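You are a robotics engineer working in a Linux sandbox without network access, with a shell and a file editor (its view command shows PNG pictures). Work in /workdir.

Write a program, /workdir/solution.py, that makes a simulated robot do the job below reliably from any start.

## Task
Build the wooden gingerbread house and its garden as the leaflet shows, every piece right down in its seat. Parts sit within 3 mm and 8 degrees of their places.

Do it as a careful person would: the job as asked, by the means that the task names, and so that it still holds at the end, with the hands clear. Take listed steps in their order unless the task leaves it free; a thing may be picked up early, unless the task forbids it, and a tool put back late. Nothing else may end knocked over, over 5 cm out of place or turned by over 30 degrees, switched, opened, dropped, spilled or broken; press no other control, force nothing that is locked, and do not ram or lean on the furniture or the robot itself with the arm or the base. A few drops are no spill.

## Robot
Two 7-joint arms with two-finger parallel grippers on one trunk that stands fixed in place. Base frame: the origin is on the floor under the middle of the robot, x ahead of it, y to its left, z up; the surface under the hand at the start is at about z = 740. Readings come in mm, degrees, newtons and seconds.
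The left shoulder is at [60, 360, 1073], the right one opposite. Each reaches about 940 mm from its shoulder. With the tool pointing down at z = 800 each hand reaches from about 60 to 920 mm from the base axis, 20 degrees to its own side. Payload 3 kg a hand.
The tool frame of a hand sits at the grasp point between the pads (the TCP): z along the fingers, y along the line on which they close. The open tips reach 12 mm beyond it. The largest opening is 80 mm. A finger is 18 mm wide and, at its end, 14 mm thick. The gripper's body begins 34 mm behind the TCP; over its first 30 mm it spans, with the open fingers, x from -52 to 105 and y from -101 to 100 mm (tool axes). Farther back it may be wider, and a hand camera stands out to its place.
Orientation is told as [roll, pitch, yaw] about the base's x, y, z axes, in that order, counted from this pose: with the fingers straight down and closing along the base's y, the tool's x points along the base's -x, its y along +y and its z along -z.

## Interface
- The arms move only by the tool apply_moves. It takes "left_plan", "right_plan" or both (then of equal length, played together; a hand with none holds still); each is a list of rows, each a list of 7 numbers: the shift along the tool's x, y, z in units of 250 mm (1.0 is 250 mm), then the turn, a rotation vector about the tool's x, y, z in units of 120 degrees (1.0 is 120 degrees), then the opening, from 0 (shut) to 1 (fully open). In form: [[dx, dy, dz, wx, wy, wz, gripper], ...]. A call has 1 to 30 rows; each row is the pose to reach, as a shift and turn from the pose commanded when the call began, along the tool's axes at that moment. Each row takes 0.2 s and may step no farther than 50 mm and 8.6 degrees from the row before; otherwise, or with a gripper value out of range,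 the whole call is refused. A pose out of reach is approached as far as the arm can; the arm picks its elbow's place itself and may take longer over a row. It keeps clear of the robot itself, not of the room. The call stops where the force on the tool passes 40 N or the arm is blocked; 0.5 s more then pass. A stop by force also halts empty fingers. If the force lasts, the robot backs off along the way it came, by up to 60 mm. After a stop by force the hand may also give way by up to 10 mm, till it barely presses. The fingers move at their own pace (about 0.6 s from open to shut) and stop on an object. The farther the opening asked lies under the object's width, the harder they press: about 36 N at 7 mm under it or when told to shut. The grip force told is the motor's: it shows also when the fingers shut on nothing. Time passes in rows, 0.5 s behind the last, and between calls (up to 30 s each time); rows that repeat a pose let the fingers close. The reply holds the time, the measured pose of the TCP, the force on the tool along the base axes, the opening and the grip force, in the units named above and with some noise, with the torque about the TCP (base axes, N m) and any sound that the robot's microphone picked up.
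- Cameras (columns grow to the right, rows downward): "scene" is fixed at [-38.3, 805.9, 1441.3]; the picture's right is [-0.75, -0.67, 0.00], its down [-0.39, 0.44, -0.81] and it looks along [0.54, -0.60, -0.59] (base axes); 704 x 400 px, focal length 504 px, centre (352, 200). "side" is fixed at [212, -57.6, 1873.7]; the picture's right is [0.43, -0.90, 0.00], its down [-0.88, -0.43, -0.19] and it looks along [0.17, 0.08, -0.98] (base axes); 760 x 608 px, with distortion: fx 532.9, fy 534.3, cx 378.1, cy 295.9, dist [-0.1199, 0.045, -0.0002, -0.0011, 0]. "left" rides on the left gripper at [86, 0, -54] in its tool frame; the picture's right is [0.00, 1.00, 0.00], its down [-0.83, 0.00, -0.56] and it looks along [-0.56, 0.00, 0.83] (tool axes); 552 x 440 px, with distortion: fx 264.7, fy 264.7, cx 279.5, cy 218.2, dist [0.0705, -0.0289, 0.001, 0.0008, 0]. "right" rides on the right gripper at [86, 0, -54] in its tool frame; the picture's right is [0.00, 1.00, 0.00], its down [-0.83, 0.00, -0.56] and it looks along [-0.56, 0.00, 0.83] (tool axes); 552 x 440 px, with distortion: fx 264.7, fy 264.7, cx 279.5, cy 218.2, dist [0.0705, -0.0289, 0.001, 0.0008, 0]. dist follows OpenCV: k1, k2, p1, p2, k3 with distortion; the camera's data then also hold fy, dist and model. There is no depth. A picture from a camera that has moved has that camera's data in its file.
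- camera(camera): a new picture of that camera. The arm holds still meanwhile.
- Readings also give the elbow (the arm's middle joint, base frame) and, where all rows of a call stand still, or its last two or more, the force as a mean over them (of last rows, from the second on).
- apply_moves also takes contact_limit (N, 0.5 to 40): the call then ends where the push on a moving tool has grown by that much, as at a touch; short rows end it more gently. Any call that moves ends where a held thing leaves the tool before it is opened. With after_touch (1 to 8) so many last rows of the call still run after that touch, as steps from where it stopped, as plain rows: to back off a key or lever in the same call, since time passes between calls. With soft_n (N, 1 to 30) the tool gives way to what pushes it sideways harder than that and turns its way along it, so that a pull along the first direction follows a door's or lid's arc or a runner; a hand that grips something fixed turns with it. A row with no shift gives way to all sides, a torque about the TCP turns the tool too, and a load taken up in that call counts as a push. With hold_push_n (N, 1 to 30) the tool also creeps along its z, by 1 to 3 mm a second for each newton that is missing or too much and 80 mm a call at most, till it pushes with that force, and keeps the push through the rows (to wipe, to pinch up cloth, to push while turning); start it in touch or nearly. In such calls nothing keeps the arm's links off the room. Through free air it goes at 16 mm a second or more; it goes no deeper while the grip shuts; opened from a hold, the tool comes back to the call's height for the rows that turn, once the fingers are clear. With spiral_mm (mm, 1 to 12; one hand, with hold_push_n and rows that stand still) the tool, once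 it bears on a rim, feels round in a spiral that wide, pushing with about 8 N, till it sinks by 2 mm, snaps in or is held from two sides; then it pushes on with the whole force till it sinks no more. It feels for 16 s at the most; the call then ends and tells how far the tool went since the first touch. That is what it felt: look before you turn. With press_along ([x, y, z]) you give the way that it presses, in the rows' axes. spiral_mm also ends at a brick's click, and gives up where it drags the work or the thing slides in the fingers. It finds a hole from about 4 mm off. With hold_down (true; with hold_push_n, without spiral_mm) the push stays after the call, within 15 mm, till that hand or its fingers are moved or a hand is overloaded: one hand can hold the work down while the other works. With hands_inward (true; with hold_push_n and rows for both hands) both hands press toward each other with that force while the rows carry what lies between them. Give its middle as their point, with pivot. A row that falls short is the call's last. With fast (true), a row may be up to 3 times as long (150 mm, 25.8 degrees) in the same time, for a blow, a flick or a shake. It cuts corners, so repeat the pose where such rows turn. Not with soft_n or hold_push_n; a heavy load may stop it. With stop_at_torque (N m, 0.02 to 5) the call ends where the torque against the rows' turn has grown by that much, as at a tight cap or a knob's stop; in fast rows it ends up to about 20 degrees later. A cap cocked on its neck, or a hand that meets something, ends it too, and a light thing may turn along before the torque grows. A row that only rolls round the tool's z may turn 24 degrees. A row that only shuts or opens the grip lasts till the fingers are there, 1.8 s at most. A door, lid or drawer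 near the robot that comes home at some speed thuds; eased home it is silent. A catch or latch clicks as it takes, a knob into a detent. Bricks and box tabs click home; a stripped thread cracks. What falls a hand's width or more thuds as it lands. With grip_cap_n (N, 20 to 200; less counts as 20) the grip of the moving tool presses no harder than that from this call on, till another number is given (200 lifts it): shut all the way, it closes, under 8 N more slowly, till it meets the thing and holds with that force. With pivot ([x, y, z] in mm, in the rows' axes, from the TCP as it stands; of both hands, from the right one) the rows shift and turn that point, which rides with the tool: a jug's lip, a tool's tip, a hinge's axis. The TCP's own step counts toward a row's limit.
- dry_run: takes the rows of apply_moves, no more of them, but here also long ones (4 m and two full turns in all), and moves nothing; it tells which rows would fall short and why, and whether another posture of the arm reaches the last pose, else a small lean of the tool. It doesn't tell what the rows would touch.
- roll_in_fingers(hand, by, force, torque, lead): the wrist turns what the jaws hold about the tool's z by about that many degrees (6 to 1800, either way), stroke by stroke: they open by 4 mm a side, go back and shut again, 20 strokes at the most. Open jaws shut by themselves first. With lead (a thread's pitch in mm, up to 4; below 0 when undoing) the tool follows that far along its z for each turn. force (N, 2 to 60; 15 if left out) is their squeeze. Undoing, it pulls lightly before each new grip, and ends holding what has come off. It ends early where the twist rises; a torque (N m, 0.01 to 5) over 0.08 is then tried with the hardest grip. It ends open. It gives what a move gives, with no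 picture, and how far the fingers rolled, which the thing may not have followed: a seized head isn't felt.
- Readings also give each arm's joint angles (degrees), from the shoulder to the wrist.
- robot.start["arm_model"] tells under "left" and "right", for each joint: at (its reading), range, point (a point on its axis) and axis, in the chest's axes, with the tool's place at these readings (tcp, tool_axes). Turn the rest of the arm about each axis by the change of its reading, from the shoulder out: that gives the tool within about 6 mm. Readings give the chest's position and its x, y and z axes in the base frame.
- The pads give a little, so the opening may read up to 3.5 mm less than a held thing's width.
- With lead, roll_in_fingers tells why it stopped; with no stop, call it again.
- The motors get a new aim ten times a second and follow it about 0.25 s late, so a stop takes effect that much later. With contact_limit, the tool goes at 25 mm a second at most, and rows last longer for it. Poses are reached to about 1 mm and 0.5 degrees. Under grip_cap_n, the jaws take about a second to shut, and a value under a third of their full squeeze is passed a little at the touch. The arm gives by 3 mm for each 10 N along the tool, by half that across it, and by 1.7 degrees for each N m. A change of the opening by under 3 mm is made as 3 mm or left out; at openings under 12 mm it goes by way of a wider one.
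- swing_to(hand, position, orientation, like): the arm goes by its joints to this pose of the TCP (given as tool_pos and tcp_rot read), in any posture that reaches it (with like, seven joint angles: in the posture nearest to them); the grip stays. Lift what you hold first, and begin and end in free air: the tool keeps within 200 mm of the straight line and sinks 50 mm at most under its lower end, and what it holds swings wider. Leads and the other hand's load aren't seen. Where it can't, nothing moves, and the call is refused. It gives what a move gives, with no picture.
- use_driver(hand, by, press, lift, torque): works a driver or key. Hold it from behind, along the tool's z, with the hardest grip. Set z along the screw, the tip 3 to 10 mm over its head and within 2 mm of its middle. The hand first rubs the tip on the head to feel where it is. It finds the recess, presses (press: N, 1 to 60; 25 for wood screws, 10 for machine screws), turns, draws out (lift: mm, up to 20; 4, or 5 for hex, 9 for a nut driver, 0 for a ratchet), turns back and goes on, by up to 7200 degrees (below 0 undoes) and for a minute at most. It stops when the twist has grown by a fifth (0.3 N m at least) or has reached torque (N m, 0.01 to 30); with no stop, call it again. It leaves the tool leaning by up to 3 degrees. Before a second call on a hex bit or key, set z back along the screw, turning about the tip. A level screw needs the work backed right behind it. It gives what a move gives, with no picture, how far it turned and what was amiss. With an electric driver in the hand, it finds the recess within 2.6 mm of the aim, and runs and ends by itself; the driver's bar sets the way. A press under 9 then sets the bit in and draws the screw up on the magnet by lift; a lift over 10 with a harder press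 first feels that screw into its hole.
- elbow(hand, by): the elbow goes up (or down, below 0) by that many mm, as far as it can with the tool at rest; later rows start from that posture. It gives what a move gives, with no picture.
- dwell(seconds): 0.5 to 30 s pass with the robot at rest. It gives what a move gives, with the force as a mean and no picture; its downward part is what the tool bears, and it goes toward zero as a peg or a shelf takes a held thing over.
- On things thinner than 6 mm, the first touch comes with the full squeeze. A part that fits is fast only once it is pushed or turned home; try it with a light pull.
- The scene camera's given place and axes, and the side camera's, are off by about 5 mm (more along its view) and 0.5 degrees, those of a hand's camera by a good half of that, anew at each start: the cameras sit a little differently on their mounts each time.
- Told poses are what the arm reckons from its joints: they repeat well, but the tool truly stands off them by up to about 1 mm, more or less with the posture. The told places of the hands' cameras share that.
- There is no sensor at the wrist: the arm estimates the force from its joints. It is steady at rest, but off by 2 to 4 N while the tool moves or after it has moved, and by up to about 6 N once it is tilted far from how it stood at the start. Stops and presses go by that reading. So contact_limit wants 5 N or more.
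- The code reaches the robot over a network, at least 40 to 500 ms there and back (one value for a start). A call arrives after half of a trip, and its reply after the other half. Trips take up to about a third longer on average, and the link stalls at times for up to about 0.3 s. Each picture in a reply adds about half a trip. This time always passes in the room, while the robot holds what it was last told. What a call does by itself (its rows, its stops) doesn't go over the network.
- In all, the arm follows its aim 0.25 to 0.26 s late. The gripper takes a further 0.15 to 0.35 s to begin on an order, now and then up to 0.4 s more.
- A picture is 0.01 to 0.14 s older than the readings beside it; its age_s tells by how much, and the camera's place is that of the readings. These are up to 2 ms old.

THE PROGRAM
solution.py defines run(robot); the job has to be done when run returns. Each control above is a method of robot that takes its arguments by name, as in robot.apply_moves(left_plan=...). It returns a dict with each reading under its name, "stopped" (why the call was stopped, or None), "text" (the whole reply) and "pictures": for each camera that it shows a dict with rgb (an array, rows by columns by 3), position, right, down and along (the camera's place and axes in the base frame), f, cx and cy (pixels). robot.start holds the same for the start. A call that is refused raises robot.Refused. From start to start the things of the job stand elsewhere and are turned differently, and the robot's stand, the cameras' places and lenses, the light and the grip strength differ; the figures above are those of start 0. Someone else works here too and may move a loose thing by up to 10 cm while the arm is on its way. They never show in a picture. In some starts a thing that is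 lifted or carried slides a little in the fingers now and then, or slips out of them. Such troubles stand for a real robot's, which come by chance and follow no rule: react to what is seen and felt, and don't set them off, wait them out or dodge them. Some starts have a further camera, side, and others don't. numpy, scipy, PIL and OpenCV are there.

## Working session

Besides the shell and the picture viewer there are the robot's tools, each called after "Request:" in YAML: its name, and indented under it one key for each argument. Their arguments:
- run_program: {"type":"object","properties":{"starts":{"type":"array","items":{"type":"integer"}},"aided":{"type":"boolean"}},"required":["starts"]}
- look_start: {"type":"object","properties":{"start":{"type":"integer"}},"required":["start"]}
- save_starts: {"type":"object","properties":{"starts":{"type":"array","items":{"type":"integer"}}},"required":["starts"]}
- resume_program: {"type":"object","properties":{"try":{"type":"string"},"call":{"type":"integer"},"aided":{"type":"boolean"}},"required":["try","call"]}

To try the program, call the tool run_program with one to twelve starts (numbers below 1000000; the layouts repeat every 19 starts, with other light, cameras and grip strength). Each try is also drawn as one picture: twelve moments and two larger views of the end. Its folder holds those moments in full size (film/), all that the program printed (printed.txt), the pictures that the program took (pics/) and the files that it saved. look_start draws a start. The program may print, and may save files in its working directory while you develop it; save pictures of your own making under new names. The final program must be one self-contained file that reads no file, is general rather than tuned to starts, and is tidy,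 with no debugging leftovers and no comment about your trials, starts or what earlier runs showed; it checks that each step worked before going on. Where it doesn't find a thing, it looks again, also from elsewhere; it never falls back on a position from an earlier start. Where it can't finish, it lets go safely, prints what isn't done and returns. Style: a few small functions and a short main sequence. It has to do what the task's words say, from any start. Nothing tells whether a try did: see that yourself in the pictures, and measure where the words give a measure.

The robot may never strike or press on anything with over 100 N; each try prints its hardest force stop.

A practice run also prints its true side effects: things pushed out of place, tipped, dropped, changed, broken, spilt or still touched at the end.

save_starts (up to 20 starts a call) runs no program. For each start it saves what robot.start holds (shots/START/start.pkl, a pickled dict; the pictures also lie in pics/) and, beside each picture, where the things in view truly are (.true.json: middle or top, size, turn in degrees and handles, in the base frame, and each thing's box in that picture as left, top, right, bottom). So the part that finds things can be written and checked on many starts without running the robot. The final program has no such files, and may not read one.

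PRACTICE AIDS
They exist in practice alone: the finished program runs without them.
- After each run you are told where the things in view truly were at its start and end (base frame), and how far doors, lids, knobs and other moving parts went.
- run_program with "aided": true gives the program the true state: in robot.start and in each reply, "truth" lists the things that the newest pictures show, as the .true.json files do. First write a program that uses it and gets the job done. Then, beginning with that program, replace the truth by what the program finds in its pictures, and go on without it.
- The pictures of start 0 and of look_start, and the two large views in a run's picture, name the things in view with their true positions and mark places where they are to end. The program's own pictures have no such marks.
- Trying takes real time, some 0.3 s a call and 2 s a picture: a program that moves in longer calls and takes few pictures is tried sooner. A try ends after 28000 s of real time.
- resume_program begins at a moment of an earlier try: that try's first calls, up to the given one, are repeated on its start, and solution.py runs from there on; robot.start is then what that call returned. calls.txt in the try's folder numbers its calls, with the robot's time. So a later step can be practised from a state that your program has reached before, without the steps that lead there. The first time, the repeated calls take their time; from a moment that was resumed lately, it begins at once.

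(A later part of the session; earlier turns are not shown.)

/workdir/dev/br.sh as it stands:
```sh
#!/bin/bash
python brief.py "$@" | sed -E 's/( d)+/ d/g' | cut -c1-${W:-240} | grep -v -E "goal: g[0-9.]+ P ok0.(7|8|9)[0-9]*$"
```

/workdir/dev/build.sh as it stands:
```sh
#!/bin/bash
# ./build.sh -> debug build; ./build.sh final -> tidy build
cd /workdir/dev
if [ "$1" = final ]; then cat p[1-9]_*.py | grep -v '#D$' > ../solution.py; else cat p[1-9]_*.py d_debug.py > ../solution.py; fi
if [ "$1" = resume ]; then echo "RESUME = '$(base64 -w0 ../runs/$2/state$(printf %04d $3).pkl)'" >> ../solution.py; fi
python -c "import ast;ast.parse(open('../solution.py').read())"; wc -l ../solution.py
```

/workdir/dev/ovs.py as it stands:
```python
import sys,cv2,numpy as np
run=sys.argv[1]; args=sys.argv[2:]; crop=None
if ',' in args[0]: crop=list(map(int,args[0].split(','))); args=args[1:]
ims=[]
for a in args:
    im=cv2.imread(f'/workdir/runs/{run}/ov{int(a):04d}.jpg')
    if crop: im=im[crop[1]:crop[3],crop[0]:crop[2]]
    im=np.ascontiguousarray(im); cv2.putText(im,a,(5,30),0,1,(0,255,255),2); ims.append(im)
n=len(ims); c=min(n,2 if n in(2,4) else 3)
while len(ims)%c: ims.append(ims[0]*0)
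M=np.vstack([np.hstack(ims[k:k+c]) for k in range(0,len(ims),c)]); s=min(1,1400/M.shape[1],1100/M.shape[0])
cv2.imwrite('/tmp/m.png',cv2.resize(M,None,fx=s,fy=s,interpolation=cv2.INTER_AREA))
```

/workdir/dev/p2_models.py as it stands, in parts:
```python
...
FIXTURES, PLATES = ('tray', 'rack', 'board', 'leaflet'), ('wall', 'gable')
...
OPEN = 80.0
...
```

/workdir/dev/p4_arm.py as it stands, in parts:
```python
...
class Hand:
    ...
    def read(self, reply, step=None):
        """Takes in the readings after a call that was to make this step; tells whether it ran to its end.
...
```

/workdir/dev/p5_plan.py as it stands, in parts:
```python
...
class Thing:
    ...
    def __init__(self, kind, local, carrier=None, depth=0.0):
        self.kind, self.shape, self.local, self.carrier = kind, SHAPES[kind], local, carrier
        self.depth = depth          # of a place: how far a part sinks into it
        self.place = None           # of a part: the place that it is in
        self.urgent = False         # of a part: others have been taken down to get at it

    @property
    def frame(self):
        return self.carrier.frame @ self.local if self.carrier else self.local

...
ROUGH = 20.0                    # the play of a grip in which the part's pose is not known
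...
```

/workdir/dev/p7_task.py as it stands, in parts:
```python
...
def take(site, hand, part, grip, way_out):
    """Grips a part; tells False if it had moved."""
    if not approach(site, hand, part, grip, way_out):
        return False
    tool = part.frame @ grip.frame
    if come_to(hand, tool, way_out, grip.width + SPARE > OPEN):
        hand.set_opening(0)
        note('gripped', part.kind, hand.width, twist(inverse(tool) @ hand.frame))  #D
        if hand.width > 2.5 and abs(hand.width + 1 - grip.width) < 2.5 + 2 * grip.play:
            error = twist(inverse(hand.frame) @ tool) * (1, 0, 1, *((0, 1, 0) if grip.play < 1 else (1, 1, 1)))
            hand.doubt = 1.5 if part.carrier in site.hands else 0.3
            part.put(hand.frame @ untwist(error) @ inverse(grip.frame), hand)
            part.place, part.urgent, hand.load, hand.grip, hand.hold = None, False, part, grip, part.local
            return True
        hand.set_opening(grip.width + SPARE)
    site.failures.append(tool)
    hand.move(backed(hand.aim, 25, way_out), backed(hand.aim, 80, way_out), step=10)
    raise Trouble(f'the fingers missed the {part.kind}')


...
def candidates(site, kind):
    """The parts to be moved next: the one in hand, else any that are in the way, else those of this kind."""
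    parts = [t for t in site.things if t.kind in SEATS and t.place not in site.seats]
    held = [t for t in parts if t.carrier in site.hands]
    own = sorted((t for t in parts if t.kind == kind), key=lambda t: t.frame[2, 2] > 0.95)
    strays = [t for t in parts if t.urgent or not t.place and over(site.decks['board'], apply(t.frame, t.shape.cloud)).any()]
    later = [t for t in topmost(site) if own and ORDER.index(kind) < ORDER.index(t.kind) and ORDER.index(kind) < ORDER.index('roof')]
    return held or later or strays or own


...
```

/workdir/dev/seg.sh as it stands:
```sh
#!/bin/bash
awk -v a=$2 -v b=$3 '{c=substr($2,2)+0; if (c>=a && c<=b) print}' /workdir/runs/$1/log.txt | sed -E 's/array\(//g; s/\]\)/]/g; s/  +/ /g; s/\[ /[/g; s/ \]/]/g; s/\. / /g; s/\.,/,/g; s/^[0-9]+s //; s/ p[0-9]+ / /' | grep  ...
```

Request:
resume_program:
  try: "020_start11"
  call: 146
  aided: true

```text
start 11: the program ran to its end; ended at 1060 s after 366 calls; force stops 0; side effects: none; picture: runs/024_start11/film.png
truly, at the start (base frame, mm): snowy base board middle [627.0, 135.0, 749.0], turned 175.0 degrees; grooved corner post middle [606.0, -103.0, 787.0], turned -86.0 degrees; grooved corner post middle [610.0, -163.0, 787.0], turned -86.0 degrees; grooved corner post middle [614.0, -223.0, 787.0], turned -86.0 degrees; grooved corner post middle [618.0, -283.0, 787.0], turned -86.0 degrees; window wall middle [569.0, 457.0, 788.0], turned -116.0 degrees; window wall middle [614.0, 435.0, 788.0], turned -116.0 degrees; door gable middle [659.0, 414.0, 809.0], turned -116.0 degrees; door gable middle [704.0, 392.0, 809.0], turned -116.0 degrees; white ridge beam middle [415.0, 189.0, 753.0], turned 133.0 degrees; roof panel middle [431.0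, 355.0, 756.0], turned -33.0 degrees; roof panel middle [459.0, 615.0, 756.0], turned -155.0 degrees; red chimney middle [381.0, -140.0, 763.0], turned -57.0 degrees; wooden lollipop middle [679.0, -139.0, 791.0], turned -86.0 degrees; wooden lollipop middle [685.0, -239.0, 791.0], turned -86.0 degrees; wooden gumdrop middle [388.0, -251.0, 756.0], turned 176.0 degrees
truly, at the end (base frame, mm): snowy base board middle [627.0, 135.0, 749.0], turned 175.0 degrees; grooved corner post middle [674.0, 51.0, 787.0], turned 85.0 degrees; grooved corner post middle [565.0, 61.0, 787.0], turned 84.0 degrees; grooved corner post middle [683.0, 140.0, 787.0], turned -95.0 degrees; grooved corner post middle [573.0, 150.0, 787.0], turned -95.0 degrees; window wall middle [574.0, -35.0, 783.0], turned 162.0 degrees; window wall middle [569.0, -27.0, 783.0], turned 162.0 degrees; door gable middle [669.0, 412.0, 809.0], turned -111.0 degrees; door gable middle [716.0, 394.0, 809.0], turned -111.0 degrees; white ridge beam middle [415.0, 189.0, 753.0], turned 133.0 degrees; roof panel middle [431.0, 355.0, 756.0], turned -33.0 degrees; roof panel middle [459.0, 615.0, 756.0], turned -154.0 degrees; red chimney middle [381.0, -140.0, 763.0], turned -57.0 degrees; wooden lollipop middle [679.0, -139.0, 791.0], turned -86.0 degrees; wooden lollipop middle [685.0, -239.0, 791.0], turned -86.0 degrees; wooden gumdrop middle [388.0, -251.0, 756.0], turned 176.0 degrees
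Trying again: the wall slipped out of the fingers.
Trying again: the wall slipped out of the fingers.
Trying again: the fingers missed the wall.
Trying again: the wall does not come loose.
Trying again: the wall is not where it was.
Trying again: the wall is not where it was.
Trying again: the wall is not where it was.
Trying again: the wall is not where it was.
Trying again: the fingers missed the wall.
Trying again: the fingers missed the wall.
Trying again: the fingers missed the wall.
Trying again: the fingers missed the wall.
Trying again: the fingers missed the wall.
Trying again: the fingers missed the wall.
Trying again: the fingers missed the wall.
Not done. Still to be seated: wall, wall, gable, gable, beam, roof, roof, chimney, lollipop, lollipop, gumdrop, gumdrop, gumdrop, gumdrop, fence, fence.
```

Request:
resume_program:
  try: "020_start10"
  call: 149
  aided: true

```text
start 10: the program ran to its end; ended at 828 s after 257 calls; force stops 0; side effects: none; picture: runs/025_start10/film.png
truly, at the start (base frame, mm): snowy base board middle [542.0, 90.0, 749.0], turned 176.0 degrees; grooved corner post middle [548.0, -125.0, 787.0], turned -90.0 degrees; grooved corner post middle [548.0, -185.0, 787.0], turned -90.0 degrees; grooved corner post middle [548.0, -245.0, 787.0], turned -90.0 degrees; grooved corner post middle [548.0, -305.0, 787.0], turned -90.0 degrees; window wall middle [530.0, 385.0, 788.0], turned -126.0 degrees; window wall middle [570.0, 356.0, 788.0], turned -126.0 degrees; door gable middle [611.0, 327.0, 809.0], turned -126.0 degrees; door gable middle [651.0, 297.0, 809.0], turned -126.0 degrees; white ridge beam middle [349.0, 59.0, 753.0], turned 173.0 degrees; roof panel middle [384.0, 295.0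, 756.0], turned 55.0 degrees; roof panel middle [423.0, 554.0, 756.0], turned -138.0 degrees; red chimney middle [513.0, -383.0, 751.0], turned -149.0 degrees; wooden lollipop middle [618.0, -165.0, 791.0], turned -90.0 degrees; wooden lollipop middle [618.0, -265.0, 791.0], turned -90.0 degrees; wooden gumdrop middle [340.0, 161.0, 756.0], turned 15.0 degrees
truly, at the end (base frame, mm): snowy base board middle [542.0, 90.0, 749.0], turned 176.0 degrees; grooved corner post middle [592.0, 7.0, 787.0], turned 176.0 degrees; grooved corner post middle [482.0, 13.0, 787.0], turned 177.0 degrees; grooved corner post middle [598.0, 96.0, 787.0], turned 176.0 degrees; grooved corner post middle [488.0, 103.0, 787.0], turned 87.0 degrees; window wall middle [594.0, 52.0, 801.0], turned 86.0 degrees; window wall middle [484.0, 58.0, 801.0], turned -93.0 degrees; door gable middle [536.0, 10.0, 822.0], turned 176.0 degrees; door gable middle [542.0, 100.0, 822.0], turned 176.0 degrees; white ridge beam middle [349.0, 59.0, 753.0], turned 173.0 degrees; roof panel middle [384.0, 295.0, 756.0], turned 55.0 degrees; roof panel middle [423.0, 554.0, 756.0], turned -138.0 degrees; red chimney middle [513.0, -383.0, 751.0], turned -149.0 degrees; wooden lollipop middle [618.0, -165.0, 791.0], turned -90.0 degrees; wooden lollipop middle [618.0, -265.0, 791.0], turned -90.0 degrees; wooden gumdrop middle [340.0, 161.0, 756.0], turned 15.0 degrees
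Trying again: the wall slipped out of the fingers.
Trying again: the wall slipped out of the fingers.
_run(_Spy(robot))
         ~~~~^^^^^^^^^^^^^
  File "solution.py", line 2114, in run
    build(site)
    ~~~~~^^^^^^
  File "solution.py", line 2080, in build
    work_on(site, seat)
    ~~~~~~~^^^^^^^^^^^^
  File "solution.py", line 2034, in work_on
    dump_state(site)  #D
    ~~~~~~~~~~^^^^^^
  File "solution.py", line 2154, in dump_state
    if STOP_AT and site.seats and empty_seats(site)[0].kind == STOP_AT: raise SystemError('practice ends here')
                                                                        ^^^^^^^^^^^^^^^^^^^^^^^^^^^^^^^^^^^^^^^
SystemError: practice ends here
```

```bash
cd /workdir/dev; W=420 ./br.sh $(ls ../runs | tail -3)
```

```text
== 023_start9
c3 wall l c6.2 w6 goal: g5.4 [c15 apply_moves the held thing left the tool [-2.7, 1.1, -1.7]] !!c15 the wall slipped out of the fingers S(wall [655,355,801] z0.95 0.66 #16) S(wall [655,355,801] z0.95 0.7 #18)
c37 wall l c20.9 w6 hand: !!c47 the fingers missed the wall
c49 wall l c24.4 w79 hole: g78.4 M[-5,0,3,1,-7,0]
c65 wall l c21.7 w79 hole: P ok0.85/5
c88 wall l c8.2 w6 goal: g5.4 [c100 apply_moves the held thing left the tool [-1.6, 0.7, -1.7]] !!c100 the wall slipped out of the fingers S(wall [683,333,802] z1.0 0.75 #49) S(wall [683,333,802] z1.0 0.83 #52)
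c122 wall l c5.5 w6 goal: g5.4 M[-5,0,7,0,0,0]
c138 wall l c1.4 w6 goal: P ok0.8
c179 gable l c0.0 w6 goal: g5.6 [c191 apply_moves the held thing left the tool [-1.7, -1.0, -1.7]] !!c191 the gable slipped out of the fingers S(gable [779,214,763] z0.25 0.81 #94) S(gable [778,214,764] z0.27 0.95 #97)
c210 gable l c0.0 w6 goal: g5.6 [c222 apply_moves the held thing left the tool [-0.8, -0.1, -0.8]] !!c222 the gable slipped out of the fingers S(gable [689,297,763] z0.0 1.02 #113) S(gable [689,297,762] z0.02 1.01 #116)
c244 gable l c10.5 w14 hand: g13.6 g5.6
c275 gable r c0.0 w6 goal: P ok0.81 !!c288 no grip brings the gable any further S(gable [778,215,763] z0.25 0.89 #136) S(gable [778,215,763] z0.24 0.92 #139)
c310 gable l c14.2 w14 hand: g13.6 M[2,0,1,0,0,0] g5.6
c341 gable r c0.0 w6 goal: P ok0.8
1049s c354 p103 Traceback (most recent call last):

if STOP_AT and site.seats and empty_seats(site)[0].kind == STOP_AT: raise SystemError('practice ends here')

SystemError: practice ends here

1049s c354 p103 END cpu 156.54 wall 706.21 rss 190
== 024_start11
c4 wall l c6.2 w6 goal: g5.3 [c16 apply_moves the held thing left the tool [0.6, 0.2, 1.5]] !!c16 the wall slipped out of the fingers S(wall [634,437,799] z0.88 0.52 #13) S(wall [634,437,798] z0.88 0.91 #16)
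c34 wall l c5.3 w6 goal: g11.0
c48 wall l c0.0 w6 goal: [c49 apply_moves the held thing left the tool [3.1, -1.4, -0.8]] !!c49 the wall slipped out of the fingers S(rack [639,424,806] z1.0 0.39 #22) S(wall [639,436,798] z0.87 0.77 #29) S(wall [639,436,797] z0.87 0.79 #31)
c68 wall l c9.8 w6 goal: !!c78 the fingers missed the wall
c80 wall l c4.8 w20 R spot: g11.0 !!c90 the wall does not come loose
c92 wall l c0.8 w20 R spot: S(wall [450,578,743] z0.0 0.0 #39) !!c100 the wall is not where it was S(rack [736,381,807] z1.0 0.17 #41) S(wall [437,543,782] z1.0 0.83 #45) S(wall [436,542,783] z1.0 0.93 #47)
c126 wall l c8.0 w6 goal: !!c129 the wall is not where it was S(wall [389,599,806] z-0.9 0.69 #57) S(wall [467,578,743] z-0.0 -0.0 #59) S(wall [385,602,806] z-0.85 0.63 #67) S(wall [435,555,782] z-0.99 0.36 #69)
c161 wall l c2.5 w13 R spot: S(wall [547,440,743] z-0.0 -0.0 #71) S(wall [528,435,743] z0.0 0.03 #73) g10.6 S(wall [655,-95,761] z-0.0 0.0 #76) !!c180 the wall is not where it was S(wall [575,-34,783] z1.0 0.97 #90) S(wall [574,-35,783] z1.0 0.97 #93)
c209 wall l c0.0 w6 goal: S(wall [427,381,743] z0.0 -0.0 #95) !!c212 the wall is not where it was S(wall [658,396,839] z-0.43 0.21 #99) S(wall [693,392,761] z0.0 0.02 #103) S(wall [568,-26,787] z-1.0 0.26 #110) S(wall [568,-25,784] z-1.0 0.34 #116) S(wall [571,-30,792] z0.01 0.26 #120)
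c284 wall l c0.0 w6 goal: !!c295 the fingers missed the wall
c297 wall l c0.0 w6 goal: !!c307 the fingers missed the wall
c309 wall l c0.4 w6 goal: !!c318 the fingers missed the wall
c320 wall l c0.4 w6 goal: !!c330 the fingers missed the wall
c332 wall l c0.4 w6 goal: !!c341 the fingers missed the wall
c343 wall l c0.4 w6 goal: !!c353 the fingers missed the wall
c355 wall l c0.5 w6 goal: !!c362 the fingers missed the wall
1060s c364 p117 END cpu 235.11 wall 720.19 rss 253
== 025_start10
c4 wall l c6.2 w6 goal: g5.8 [c16 apply_moves the held thing left the tool [2.4, 0.1, 1.2]] !!c16 the wall slipped out of the fingers S(wall [543,328,761] z-0.0 0.0 #16) S(wall [557,309,796] z-0.01 0.86 #26) S(wall [557,309,795] z-0.0 0.9 #29) S(wall [567,357,788] z1.0 0.66 #37) S(wall [567,357,788] z1.0 0.67 #39)
c69 wall r c12.2 w6 hand: g5.8 g5.8
c103 wall l c0.2 w6 goal: [c104 apply_moves the held thing left the tool [1.5, 0.2, -0.3]] !!c104 the wall slipped out of the fingers S(wall [539,-155,761] z-0.0 1.06 #61) S(wall [539,-155,761] z0.0 1.17 #64)
c129 wall r c16.8 w79 hand: g77.7 g5.8
c162 wall l c0.0 w6 goal: P ok0.8
828s c255 p68 Traceback (most recent call last):

if STOP_AT and site.seats and empty_seats(site)[0].kind == STOP_AT: raise SystemError('practice ends here')

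SystemError: practice ends here

828s c255 p68 END cpu 89.01 wall 491.58 rss 221
```

```bash
cd /workdir/dev; ./seg.sh 024_start11 16 130 "zz" 150 | grep -v "refit \(post\|roof\|gum\)" | head -70; python ovs.py 024_start11 16 19 21 31 35 47 93 120 125
```

```text
c16 stop apply_moves the held thing left the tool [0.6, 0.2, 1.5] 
c16 TROUBLE the wall slipped out of the fingers 
c24 follow rack [-0.28 -0.06 0.57 -0.06 0.03 -0.05] 0.78 #7
c24 follow board [0.06 0.39 -0.2 0.05 -0.12 -0.11] 0.85 #8
c24 refit wall [-0.59 -1 1.34 -0.85 0.16 -0.66] 0.37 #10
c24 refit gable [0.05 0.37 -0.09 0.21 -0.03 0.03] 0.91 #11
c24 refit gable [0.16 0.54 -0.08 0.33 -0.03 0.] 0.9 #12
c24 search wall [([634, 437, 799.], 0.88, 0.52), ([634, 437, 799.], 0.88, 0.48), ([634, 437, 799.], -0.88, 0.35), ([634, 437, 799.], -0.88, 0.33)] #13
c33 follow rack [0.19 -0.05 -0.27 0.03 -0.09 -0.01] 0.82 #14
c33 follow board [0.3 -0.13 0.12 -0.02 0.02 -0.15] 0.81 #15
c33 search wall [([634, 437, 798.], 0.88, 0.91), ([634, 437, 798.], 0.88, 0.86), ([634, 437, 798.], 0.88, 0.86), ([634, 437, 798.], 0.88, 0.86)] #16
c34 LEG wall left 5.3 6 2 [28.03 0 86.88 0.23 -0 180.] goal 
c38 refit wall [-1.72 0.44 -1.25 -0.08 0.15 0.03] 0.86 #17
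c40 refit wall [-0.26 -0.87 0.09 -0.17 0.08 0.08] 0.88 #18
c40 refit wall [1.39 0.16 2.51 0.18 0.32 -0.18] 0.87 #19
c44 gripped wall 11.0 [0.93 1.57 -3.06 -0.05 0.51 -0.07] 
c47 load wall [0.01 0.02 0.16 -1.06 0.95 0.03] 0.84 still 0.84 #20
c48 LEG wall left 0.0 6 2 [28.96 0.02 90.09 -0.92 1.58 -179.89] goal 
c48 PRACTICE DROP wall 2 [639.7, 446.5, 978.7] 
c49 stop apply_moves the held thing left the tool [3.1, -1.4, -0.8] 
c49 TROUBLE the wall slipped out of the fingers 
c59 follow rack [0.01 2.39 0.24 0.89 0.02 -0.04] 0.44 #21
c59 search rack [([639, 424, 806.], 1.0, 0.39), ([639, 424, 806.], 1.0, 0.39), ([639, 423, 806.], 1.0, 0.39), ([640, 425, 806.], 1.0, 0.13)] #22
c59 REFOLLOW rack [-0.07 3.46 -0.32 0.03 -0.06 -0.11] 0.64 #23
c59 follow board [-0.13 -0.18 0.1 -0.05 -0.09 0.07] 0.86 #24
c59 refit wall [0.48 -0.95 -3.54 -0.86 -0.55 -0.05] 0.51 #25
c59 refit gable [0.29 -0.15 -0.92 -0.32 -0.11 0.14] 0.32 #26
c59 refit gable [-0.31 -0.38 0.01 -0.19 0.16 0.03] 0.9 #27
c59 search wall [([639, 436, 798.], 0.87, 0.77), ([639, 436, 798.], 0.87, 0.76), ([639, 436, 798.], 0.87, 0.75), ([639, 436, 797.], -0.87, 0.64)] #29
c67 follow rack [0.43 -0.18 0.04 -0.06 -0.02 0.06] 0.65 #30
c67 search wall [([639, 436, 797.], 0.87, 0.79), ([639, 436, 797.], 0.87, 0.76), ([639, 436, 797.], 0.87, 0.76), ([639, 436, 796.], 0.87, 0.75)] #31
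c68 LEG wall left 9.8 6 2 [-1.72 0 89.95 68.6 0 -166.41] goal 
c71 refit wall [-0.44 -2.08 -0.91 -1.38 0.31 0.36] 0.78 #32
c73 refit wall [-0.54 0.05 -0.27 -0.16 0.15 -0.44] 0.76 #33
c73 refit wall [-0.63 -0.07 0.17 -0.01 0.53 0.12] 0.81 #34
c78 TROUBLE the fingers missed the wall 
c80 LEG wall left 4.8 20 20.0 [-28.13 1.34 76.27 35.3 -39 -160.67] spot 
c83 refit wall [0.37 2.9 -0.28 2.48 -0.95 0.66] 0.89 #35
c85 refit wall [-0.01 0.4 0.15 -0.01 0.01 0.01] 0.85 #36
c85 refit wall [-0 -0.07 0.17 -0.02 0.01 -0.02] 0.88 #37
c89 gripped wall 11.0 [1.56 -0.35 -4.99 -0.42 -0.29 0.71] 
c90 TROUBLE the wall does not come loose 
c92 LEG wall left 0.8 20 20.0 [-28.93 3.76 80.85 35.35 -39.58 -161.39] spot 
c100 refit wall [0.16 -0.29 -0.78 0.32 -0.05 -0.66] 0.15 #38
c100 search wall [([450, 578, 743.], 0.0, 0.0), ([455, 577, 743.], -0.0, 0.0), ([454, 580, 743.], -0.0, 0.0), ([450, 578, 743.], 0.0, 0.0)] #39
c100 TROUBLE the wall is not where it was 
c113 follow rack [-0.99 -0.15 1.3 0.01 0.13 3.07] 0.35 #40
c113 search rack [([736, 381, 807.], 1.0, 0.17), ([638, 425, 807.], 1.0, 0.17), ([735, 379, 807.], 1.0, 0.12), ([663, 407, 806.], 1.0, 0.09)] #41
c113 REFOLLOW rack [-1.33 7.26 -0.11 -0.31 0.01 4.07] 0.68 #42
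c113 search wall [([437, 543, 782.], 1.0, 0.83), ([437, 543, 782.], 1.0, 0.82), ([437, 543, 782.], -1.0, 0.72), ([438, 543, 782.], -1.0, 0.68)] #45
c125 follow rack [-0.32 -0.31 0.89 0.23 -0.09 0.2] 0.68 #46
c125 search wall [([436, 542, 783.], 1.0, 0.93), ([436, 542, 783.], 1.0, 0.91), ([439, 549, 784.], 1.0, 0.8), ([436, 542, 782.], -1.0, 0.78)] #47
c126 LEG wall left 8.0 6 0.25 [26 0 81 0 35 0.] goal 
c129 follow rack [-0.23 -0.3 0.37 0.27 0.1 -0.03] 0.82 #48
c129 refit wall [0.08 2.24 0.06 0.71 0.32 0.96] 0.34 #49
c129 TROUBLE the wall is not where it was 
```

View /tmp/m.png

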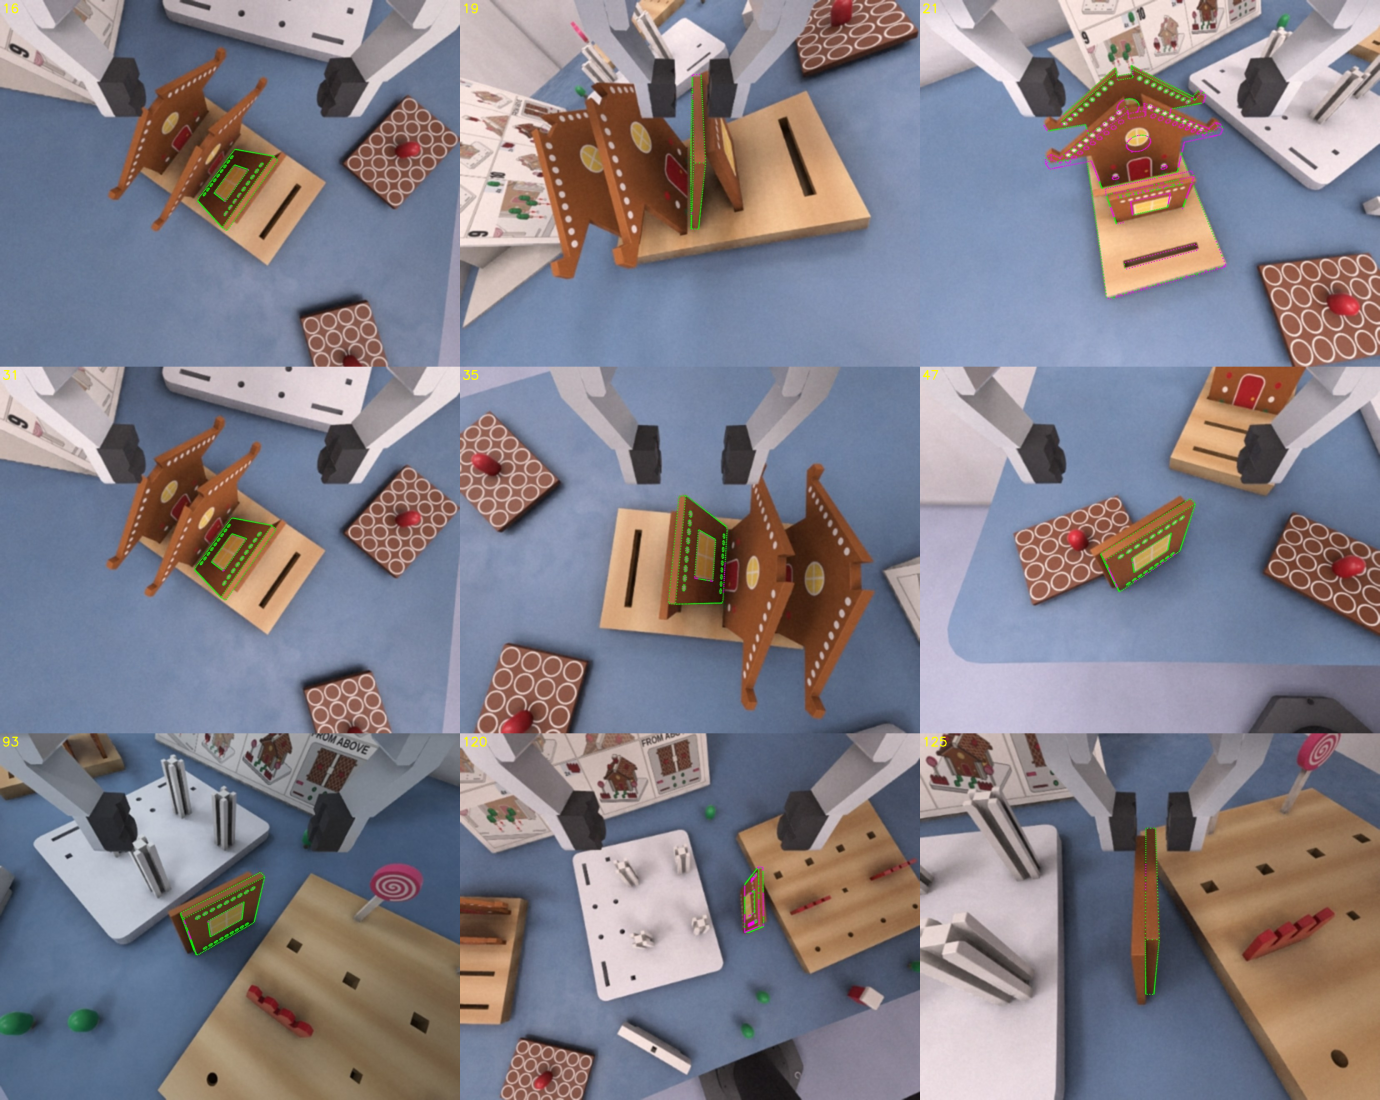

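```bash
cd /workdir/dev; cat ../runs/0{11,12,13,14,15,16,17,18,19,2?}_start*/log.txt | awk '/ LEG /{k=$5; w=$8; p=$9; first=1} / gripped /{if(first && $6>2 && p<20) print k, w, p, $6; first=0}' | sort -k1,1 -k2,2n -k3,3n -k4,4n | awk '{key=$1" "$2" "$3; if(key!=last){if(last)print last, n, lo, hi; last=key; n=0; lo=$4} n++; hi=$4} END{print last,n,lo,hi}'
```

```text
beam 14 0.25 29 13.6 13.9
beam 14 2 1 13.4 13.4
beam 26 2 2 25.2 25.5
chimney 24 0.25 18 23.0 23.8
chimney 24 2 8 23.2 23.7
chimney 46 2 1 45.9 45.9
fence 56 0.25 34 55.1 55.7
gable 6 0.25 71 5.3 5.9
gable 6 2 2 5.6 5.9
gable 14 2 3 13.6 14.0
gable 22 2 3 5.9 17.5
gumdrop 8 2 6 6.4 16.5
gumdrop 18 0.25 82 16.3 17.1
gumdrop 18 2 13 16.2 16.8
lollipop 10 0.25 48 9.4 9.8
lollipop 10 2 1 9.7 9.7
post 20 0.25 136 19.5 20.0
post 20 2 6 19.2 19.6
roof 18 2 64 16.4 17.1
wall 6 0.25 74 5.2 5.8
wall 6 2 5 5.2 11.0
wall 79 2 8 77.7 78.4cat: '../runs/014_start*/log.txt': No such file or directory
```

```bash
cd /workdir/dev; grep -A6 "LEG gumdrop [a-z]* [0-9.]* 8 2" ../runs/01*/log.txt | grep "LEG\|gripped\|load" | cut -c9-170 | sed -E 's/  +/ /g'; cat ../runs/0{11,12,13,15,16,17,18,19,2?}_start*/log.txt | awk '/ LEG /{k=$5; w=$8; p=$9; first=1} / gripped /{if(first && p>=20) print k, w, p, $6; first=0}'
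```

```text
011_start4/log.txt:669s c456 p93 LEG gumdrop right 26.7 8 2 [ -8.33 -1.47 -13.46 6.54 -74.81 8.53] hand 
011_start4/log.txt-697s c467 p95 gripped gumdrop 6.8 [-0.15 -0.15 -0.3 -0.13 -0.36 -0.17] 
011_start4/log.txt-700s c470 p96 load gumdrop [ 0.32 0.02 0.4 -0.72 -0.1 0.49] 0.6 [-0.62 -0.01 0.83 0.27 1.38 0.46] 0.62 #170
011_start4/log.txt-706s c473 p97 load gumdrop [-0.15 0.01 -0.2 -0.2 1.34 -0.03] 0.71 [ 0.05 0.01 -0.44 -0.21 1.86 -0.03] 0.64 #171
011_start4/log.txt:706s c475 p97 LEG gumdrop right 24.3 8 2 [ -8.73 -1.56 -13.02 5.6 -76.5 8.49] hand 
011_start4/log.txt-720s c477 p98 load gumdrop [ 0.05 0. 0.08 -0. -0.55 -0.31] 0.67 [-0.06 0. 0.29 -0.02 -1.17 -0.2 ] 0.64 #172
011_start4/log.txt-735s c491 p100 gripped gumdrop 16.5 [ 0.08 -0.27 0.86 0.07 -0.16 0.34] 
011_start4/log.txt-740s c495 p101 load gumdrop [-0.13 0.04 0.12 -0.02 -0.05 -0.01] 0.73 [-0.48 0.07 0.62 -0.02 -2.05 -0.01] 0.76 #175
011_start4/log.txt-754s c498 p101 LEG gumdrop left 14.2 18 0.25 [-0.45 -0.04 15.34 -0.02 19.89 -0. ] hole 
013_start8/log.txt:718s c426 p100 LEG gumdrop left 27.1 8 2 [ -8.33 -1.47 -13.46 6.54 -74.8 8.53] hand 
013_start8/log.txt-734s c436 p102 gripped gumdrop 7.0 [-0.12 -0.43 0.19 -0.3 -0.26 0.03] 
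013_start8/log.txt-737s c439 p103 load gumdrop [-0.09 -0.02 -0.08 0.46 -0.03 -0.3 ] 0.72 [(-0.8, 0.41), (1.6, 0.15), (4.2, 0.12)] #175
013_start8/log.txt-741s c441 p104 load gumdrop [-0.05 -0. -0.13 0.35 -0.01 -0.97] 0.72 [(3.8, 0.19), (-4.2, 0.14), (1.5, 0.13)] #176
017_start14/log.txt:1508s c716 p180 LEG gumdrop left 14.7 8 2 [ -7.14 1.26 -12.96 -6.54 -74.79 -8.53] hand 
017_start14/log.txt-1555s c725 p182 gripped gumdrop 6.6 [ 0.44 -0.55 -0.05 0.01 0.03 0.19] 
017_start14/log.txt-1559s c728 p183 load gumdrop [-0.21 -0. -0.33 0.29 0.68 -0.71] 0.68 still 0.68 #317
017_start14/log.txt-1565s c730 p184 load gumdrop [-0.03 -0. -0.07 0.2 0.04 -0.28] 0.68 still 0.68 #318
018_start21/log.txt:724s c416 p97 LEG gumdrop right 19.2 8 2 [-10.72 1.89 -14.44 -6.54 -74.8 -8.53] hand 
018_start21/log.txt-756s c426 p99 gripped gumdrop 6.4 [ 0.36 -0.05 -0.07 -0.29 0.01 -0.05] 
018_start21/log.txt-759s c429 p100 load gumdrop [-0.03 -0.02 0.04 0.29 1.08 0.83] 0.6 still 0.6 #198
018_start21/log.txt-772s c433 p101 load gumdrop [-0.01 -0. 0.03 0.13 -0.5 -0.13] 0.6 still 0.6 #199
018_start23/log.txt:647s c412 p96 LEG gumdrop right 20.1 8 2 [ -8.33 1.47 -13.46 -6.54 -74.79 -8.53] hand 
018_start23/log.txt-673s c421 p98 gripped gumdrop 7.0 [0.25 0.03 0.17 0.14 0.06 0.09] 
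018_start23/log.txt-676s c424 p99 load gumdrop [ 0.04 0. 0.14 -0.2 0.79 -0.2 ] 0.65 still 0.65 #200
018_start23/log.txt-681s c426 p100 load gumdrop [ 0.03 -0. 0.08 0.06 -0.16 -0.3 ] 0.66 still 0.66 #201
chimney 30 20.0 23.6
gumdrop 20 20.0 6.6
gable 18 20.0 14.7
wall 66 20.0 0.0
wall 65 20.0 0.0
gable 1.75 [-77.06 14.0
gable 2.08 [87.8 13.6
gable 3.08 [-83.64 13.6
wall 20 20.0 11.0
wall 13 20.0 10.6
```

```bash
cd /workdir/dev; python - <<'E'
s=open('p7_task.py').read()
s=s.replace("""        if hand.width > 2.5 and abs(hand.width + 1 - grip.width) < 2.5 + 2 * grip.play:
""","""        least, most = (grip.width - 3.5, grip.width + 1.5) if grip.play < ROUGH else (2.5, 8 if part.kind in PLATES else OPEN)
        if least < hand.width < most:
""")
s=s.replace("""    site.failures.append(tool)
""","""    site.failures.append(tool)
    part.misses += 1
""")
s=s.replace("key=lambda t: t.frame[2, 2] > 0.95)","key=lambda t: (t.misses // 2, t.frame[2, 2] > 0.95))")
open('p7_task.py','w').write(s)
s=open('p5_plan.py').read()
s=s.replace("""        self.urgent = False         # of a part: others have been taken down to get at it
""","""        self.urgent = False         # of a part: others have been taken down to get at it
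        self.misses = 0             # of a part: how often the fingers failed to get it
""")
open('p5_plan.py','w').write(s)
E
./build.sh
```

```text
2210 ../solution.py
```

Request:
run_program:
  starts: [22,24,25,26]

```text
start 22: the program ran to its end; ended at 1158 s after 628 calls; force stops 0; side effects: none; picture: runs/026_start22/film.png
truly, at the start (base frame, mm): snowy base board middle [628.0, -70.0, 749.0], turned -90.0 degrees; grooved corner post middle [662.0, -276.0, 787.0], turned -90.0 degrees; grooved corner post middle [662.0, -336.0, 787.0], turned -90.0 degrees; grooved corner post middle [663.0, -396.0, 787.0], turned -90.0 degrees; grooved corner post middle [663.0, -456.0, 787.0], turned -90.0 degrees; window wall middle [598.0, 261.0, 788.0], turned -104.0 degrees; window wall middle [647.0, 249.0, 788.0], turned -104.0 degrees; door gable middle [695.0, 237.0, 809.0], turned -104.0 degrees; door gable middle [744.0, 225.0, 809.0], turned -104.0 degrees; white ridge beam middle [455.0, -23.0, 753.0], turned 158.0 degrees; roof panel middle [490.0, 138.0, 756.0], turned -2.0 degrees; roof panel middle [472.0, 301.0, 756.0], turned 108.0 degrees; red chimney middle [747.0, -522.0, 751.0], turned 55.0 degrees; wooden lollipop middle [732.0, -316.0, 791.0], turned -90.0 degrees; wooden lollipop middle [733.0, -416.0, 791.0], turned -90.0 degrees; wooden gumdrop middle [621.0, -229.0, 756.0], turned -62.0 degrees
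truly, at the end (base frame, mm): snowy base board middle [628.0, -70.0, 749.0], turned -90.0 degrees; grooved corner post middle [708.0, -15.0, 787.0], turned 180.0 degrees; grooved corner post middle [708.0, -125.0, 787.0], turned 180.0 degrees; grooved corner post middle [618.0, -15.0, 787.0], turned -180.0 degrees; grooved corner post middle [618.0, -125.0, 787.0], turned 178.0 degrees; window wall middle [664.0, -15.0, 801.0], turned 0.0 degrees; window wall middle [664.0, -125.0, 801.0], turned 0.0 degrees; door gable middle [708.0, -70.0, 822.0], turned -90.0 degrees; door gable middle [618.0, -69.0, 822.0], turned -90.0 degrees; white ridge beam middle [664.0, -70.0, 883.0], turned 89.0 degrees; roof panel middle [664.0, -20.0, 869.0], turned -91.0 degrees; roof panel middle [664.0, -119.0, 869.0], turned -91.0 degrees; red chimney middle [664.0, -70.0, 908.0], turned -180.0 degrees; wooden lollipop middle [583.0, 36.0, 791.0], turned -90.0 degrees; wooden lollipop middle [583.0, -176.0, 791.0], turned 90.0 degrees; wooden gumdrop middle [545.0, -43.0, 762.0], turned -129.0 degrees
The house and its garden are built.

start 24: the program ran to its end; ended at 1529 s after 835 calls; force stops 0; side effects: none; picture: runs/026_start24/film.png
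truly, at the start (base frame, mm): snowy base board middle [525.0, 136.0, 749.0], turned 12.0 degrees; grooved corner post middle [478.0, -63.0, 787.0], turned -88.0 degrees; grooved corner post middle [479.0, -123.0, 787.0], turned -88.0 degrees; grooved corner post middle [481.0, -183.0, 787.0], turned -88.0 degrees; grooved corner post middle [483.0, -243.0, 787.0], turned -88.0 degrees; window wall middle [488.0, 409.0, 788.0], turned -98.0 degrees; window wall middle [538.0, 402.0, 788.0], turned -98.0 degrees; door gable middle [587.0, 395.0, 809.0], turned -98.0 degrees; door gable middle [637.0, 387.0, 809.0], turned -98.0 degrees; white ridge beam middle [285.0, 156.0, 753.0], turned 174.0 degrees; roof panel middle [313.0, 303.0, 756.0], turned 0.0 degrees; roof panel middle [441.0, 617.0, 756.0], turned -39.0 degrees; red chimney middle [449.0, -367.0, 763.0], turned 35.0 degrees; wooden lollipop middle [549.0, -101.0, 791.0], turned -88.0 degrees; wooden lollipop middle [552.0, -201.0, 791.0], turned -88.0 degrees; wooden gumdrop middle [617.0, -79.0, 756.0], turned -1.0 degrees
truly, at the end (base frame, mm): snowy base board middle [525.0, 136.0, 749.0], turned 12.0 degrees; grooved corner post middle [455.0, 204.0, 787.0], turned -169.0 degrees; grooved corner post middle [563.0, 226.0, 787.0], turned 102.0 degrees; grooved corner post middle [473.0, 115.0, 787.0], turned -168.0 degrees; grooved corner post middle [581.0, 137.0, 787.0], turned 102.0 degrees; window wall middle [464.0, 160.0, 801.0], turned 102.0 degrees; window wall middle [571.0, 181.0, 801.0], turned 102.0 degrees; door gable middle [509.0, 214.0, 822.0], turned -169.0 degrees; door gable middle [527.0, 126.0, 822.0], turned -168.0 degrees; white ridge beam middle [518.0, 170.0, 883.0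], turned -168.0 degrees; roof panel middle [566.0, 181.0, 868.0], turned 11.0 degrees; roof panel middle [470.0, 160.0, 868.0], turned 11.0 degrees; red chimney middle [518.0, 170.0, 908.0], turned -78.0 degrees; wooden lollipop middle [430.0, 71.0, 791.0], turned -168.0 degrees; wooden lollipop middle [638.0, 114.0, 791.0], turned -168.0 degrees; wooden gumdrop middle [568.0, 60.0, 762.0], turned -22.0 degrees
Trying again: the gumdrop did not stay in its place.
Trying again: the gumdrop is not where it was.
Trying again: the gumdrop is not where it was.
Trying again: the gumdrop is not where it was.
Trying again: the gumdrop is not where it was.
The house and its garden are built.

start 25: the program ran to its end; ended at 1139 s after 633 calls; force stops 0; side effects: none; picture: runs/026_start25/film.png
truly, at the start (base frame, mm): snowy base board middle [535.0, -92.0, 749.0], turned -88.0 degrees; grooved corner post middle [548.0, -275.0, 787.0], turned -90.0 degrees; grooved corner post middle [548.0, -335.0, 787.0], turned -90.0 degrees; grooved corner post middle [548.0, -395.0, 787.0], turned -90.0 degrees; grooved corner post middle [548.0, -455.0, 787.0], turned -90.0 degrees; window wall middle [515.0, 162.0, 788.0], turned -77.0 degrees; window wall middle [564.0, 173.0, 788.0], turned -77.0 degrees; door gable middle [613.0, 185.0, 809.0], turned -77.0 degrees; door gable middle [661.0, 196.0, 809.0], turned -77.0 degrees; white ridge beam middle [378.0, -166.0, 753.0], turned -155.0 degrees; roof panel middle [376.0, 140.0, 756.0], turned -90.0 degrees; roof panel middle [518.0, 386.0, 756.0], turned -135.0 degrees; red chimney middle [706.0, -87.0, 763.0], turned -50.0 degrees; wooden lollipop middle [618.0, -315.0, 791.0], turned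 -90.0 degrees; wooden lollipop middle [618.0, -415.0, 791.0], turned -90.0 degrees; wooden gumdrop middle [469.0, -526.0, 756.0], turned 8.0 degrees
truly, at the end (base frame, mm): snowy base board middle [535.0, -92.0, 749.0], turned -88.0 degrees; grooved corner post middle [614.0, -35.0, 787.0], turned -178.0 degrees; grooved corner post middle [617.0, -145.0, 787.0], turned -88.0 degrees; grooved corner post middle [524.0, -37.0, 787.0], turned -88.0 degrees; grooved corner post middle [527.0, -147.0, 787.0], turned -88.0 degrees; window wall middle [570.0, -36.0, 801.0], turned -179.0 degrees; window wall middle [572.0, -146.0, 801.0], turned 2.0 degrees; door gable middle [616.0, -90.0, 822.0], turned -89.0 degrees; door gable middle [525.0, -92.0, 822.0], turned -89.0 degrees; white ridge beam middle [571.0, -91.0, 883.0], turned -89.0 degrees; roof panel middle [571.0, -141.0, 868.0], turned 91.0 degrees; roof panel middle [570.0, -42.0, 868.0], turned -89.0 degrees; red chimney middle [570.0, -91.0, 908.0], turned 91.0 degrees; wooden lollipop middle [487.0, 12.0, 791.0], turned 91.0 degrees; wooden lollipop middle [493.0, -199.0, 791.0], turned 92.0 degrees; wooden gumdrop middle [452.0, -67.0, 762.0], turned -128.0 degrees
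The house and its garden are built.

start 26: the program ran to its end; ended at 1373 s after 683 calls; force stops 0; side effects: none; picture: runs/026_start26/film.png
truly, at the start (base frame, mm): snowy base board middle [677.0, -24.0, 749.0], turned -92.0 degrees; grooved corner post middle [638.0, -271.0, 787.0], turned -93.0 degrees; grooved corner post middle [635.0, -331.0, 787.0], turned -93.0 degrees; grooved corner post middle [631.0, -391.0, 787.0], turned -93.0 degrees; grooved corner post middle [628.0, -451.0, 787.0], turned -93.0 degrees; window wall middle [595.0, 263.0, 788.0], turned -93.0 degrees; window wall middle [645.0, 261.0, 788.0], turned -93.0 degrees; door gable middle [695.0, 258.0, 809.0], turned -93.0 degrees; door gable middle [745.0, 256.0, 809.0], turned -93.0 degrees; white ridge beam middle [428.0, -231.0, 753.0], turned 179.0 degrees; roof panel middle [473.0, 228.0, 756.0], turned -103.0 degrees; roof panel middle [553.0, 420.0, 756.0], turned 144.0 degrees; red chimney middle [508.0, -8.0, 763.0], turned -180.0 degrees; wooden lollipop middle [706.0, -316.0, 791.0], turned -93.0 degrees; wooden lollipop middle [700.0, -415.0, 791.0], turned -93.0 degrees; wooden gumdrop middle [856.0, -403.0, 756.0], turned 72.0 degrees
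truly, at the end (base frame, mm): snowy base board middle [677.0, -24.0, 749.0], turned -92.0 degrees; grooved corner post middle [759.0, 29.0, 787.0], turned 89.0 degrees; grooved corner post middle [756.0, -82.0, 787.0], turned 88.0 degrees; grooved corner post middle [669.0, 32.0, 787.0], turned 178.0 degrees; grooved corner post middle [666.0, -79.0, 787.0], turned 178.0 degrees; window wall middle [715.0, 30.0, 801.0], turned -2.0 degrees; window wall middle [711.0, -80.0, 801.0], turned 178.0 degrees; door gable middle [758.0, -26.0, 822.0], turned -92.0 degrees; door gable middle [667.0, -23.0, 822.0], turned -92.0 degrees; white ridge beam middle [713.0, -24.0, 883.0], turned -92.0 degrees; roof panel middle [711.0, -74.0, 868.0], turned -92.0 degrees; roof panel middle [715.0, 25.0, 868.0], turned -92.0 degrees; red chimney middle [712.0, -24.0, 908.0], turned 178.0 degrees; wooden lollipop middle [636.0, 84.0, 791.0], turned 88.0 degrees; wooden lollipop middle [629.0, -128.0, 791.0], turned 88.0 degrees; wooden gumdrop middle [596.0, 6.0, 762.0], turned -40.0 degrees
Trying again: the gumdrop slipped out of the fingers.
The house and its garden are built.
```

```bash
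cd /workdir/dev; W=420 ./br.sh $(ls ../runs | tail -4)
```

```text
== 026_start22
c47 gumdrop r c0.0 w18 hole: g16.8 P ok0.72
c362 chimney r c10.2 w24 goal: g23.6 P ok0.7/6
c425 lollipop r c0.2 w10 goal: g9.6 M[0,0,1,0,0,0] P ok0.87
c528 gumdrop r c2.1 w18 goal: g16.8 P ok0.66
1158s c628 p146 END cpu 221.18 wall 1196.72 rss 630
== 026_start24
c257 beam r c0.0 w14 goal: g13.8 P ok0.93 d
c373 lollipop l c0.2 w10 goal: g9.6 x F3.55 ok0.73
c425 gumdrop r c35.7 w18 spot: g16.8
c445 gumdrop r c29.6 w18 hole: g16.6 P ok0.77
c475 gumdrop l c12.6 w18 goal: g16.8 M[-2,0,2,0,0,0] P ok0.56 !!c500 the gumdrop did not stay in its place S(gumdrop [509,85,757] z1.0 0.62 #226) S(gumdrop [508,85,755] z1.0 0.6 #227)
c506 lollipop l c0.2 w10 hole: g9.6 P ok0.5/7
c545 gumdrop r c8.9 w20 R spot: S(gumdrop [508,87,767] z0.0 0.37 #243)
c550 gumdrop l c11.6 w18 hole: S(gumdrop [508,85,774] z1.0 0.0 #246) !!c553 the gumdrop is not where it was S(gumdrop [509,86,760] z1.0 0.55 #254) S(gumdrop [508,86,757] z1.0 0.61 #255)
c561 gumdrop r c7.8 w18 hole: S(gumdrop [508,87,767] z-0.0 0.36 #257)
c566 gumdrop l c8.9 w18 hole: S(gumdrop [508,87,774] z1.0 0.21 #260) !!c569 the gumdrop is not where it was S(gumdrop [508,85,755] z1.0 0.62 #268) S(gumdrop [508,86,757] z0.99 0.66 #269)
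c577 gumdrop r c8.3 w20 R spot: S(gumdrop [508,88,767] z-0.0 0.42 #271)
c582 gumdrop l c12.5 w18 hole: S(gumdrop [510,87,774] z1.0 0.0 #274) !!c585 the gumdrop is not where it was S(gumdrop [509,86,759] z1.0 0.54 #283) S(gumdrop [508,85,755] z1.0 0.61 #284)
c593 gumdrop r c8.2 w18 hole: S(gumdrop [509,88,767] z-0.0 0.39 #286)
c598 gumdrop l c8.8 w18 hole: S(gumdrop [507,86,774] z1.0 0.22 #289) !!c601 the gumdrop is not where it was S(gumdrop [509,86,759] z1.0 0.54 #298) S(gumdrop [509,86,759] z1.0 0.54 #299) S(lollipop [638,115,791] z1.0 0.31 #306) S(lollipop [638,115,791] z1.0 0.33 #317) S(lollipop [639,116,791] z1.0 0.54 #326) S(lollipop [638,116,791] z1.0 0.49 #328)
c650 lollipop r c0.2 w10 goal: g9.6 x F4.08 ok0.76
c675 gumdrop r c11.4 w18 goal: g16.6 P ok0.6
c704 gumdrop l c2.2 w18 goal: g16.6 M[1,0,-1,0,-3,0] x F1.56 ok0.78
1529s c835 p199 END cpu 364.53 wall 1547.4 rss 575
== 026_start25
c51 chimney r c0.3 w24 hole: g23.4 P ok0.73
c281 beam l c0.0 w14 goal: g13.7 x F0.76 ok0.93
c364 chimney r c0.0 w24 goal: g23.0 P ok0.69
c442 gumdrop l c10.2 w18 goal: g16.8 P ok0.6
c471 gumdrop r c13.8 w18 goal: g16.8 P ok0.68
1139s c633 p143 END cpu 243.48 wall 1172.81 rss 654
== 026_start26
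c98 post r c0.0 w20 goal: g19.8 M[0,0,10,0,0,0]
c116 post r c0.0 w20 goal: P ok0.83
c312 roof l c2.7 w18 goal: g17.0 M[0,0,2,1,0,4] P ok0.9
c472 gumdrop r c2.1 w18 goal: g16.8 [c485 apply_moves stopped in row 7 (right hand): the held thing left the too] !!c485 the gumdrop slipped out of the fingers S(gumdrop [790,-261,749] z-0.0 0.8 #216) S(gumdrop [790,-261,750] z0.0 0.91 #217)
c503 gumdrop r c14.0 w8 hand: g6.8 g16.8
c536 gumdrop l c1.1 w18 goal: P ok0.85
c553 gumdrop r c2.1 w18 goal: S(gumdrop [405,-424,749] z-0.0 0.5 #234)
c558 gumdrop r c14.2 w8 hand: g7.0 M[-4,0,3,0,-1,2]
c571 gumdrop r c11.7 w8 hand: g16.8
c593 gumdrop l c1.0 w18 goal: P ok0.78
1373s c683 p154 END cpu 288.88 wall 1357.93 rss 622
```

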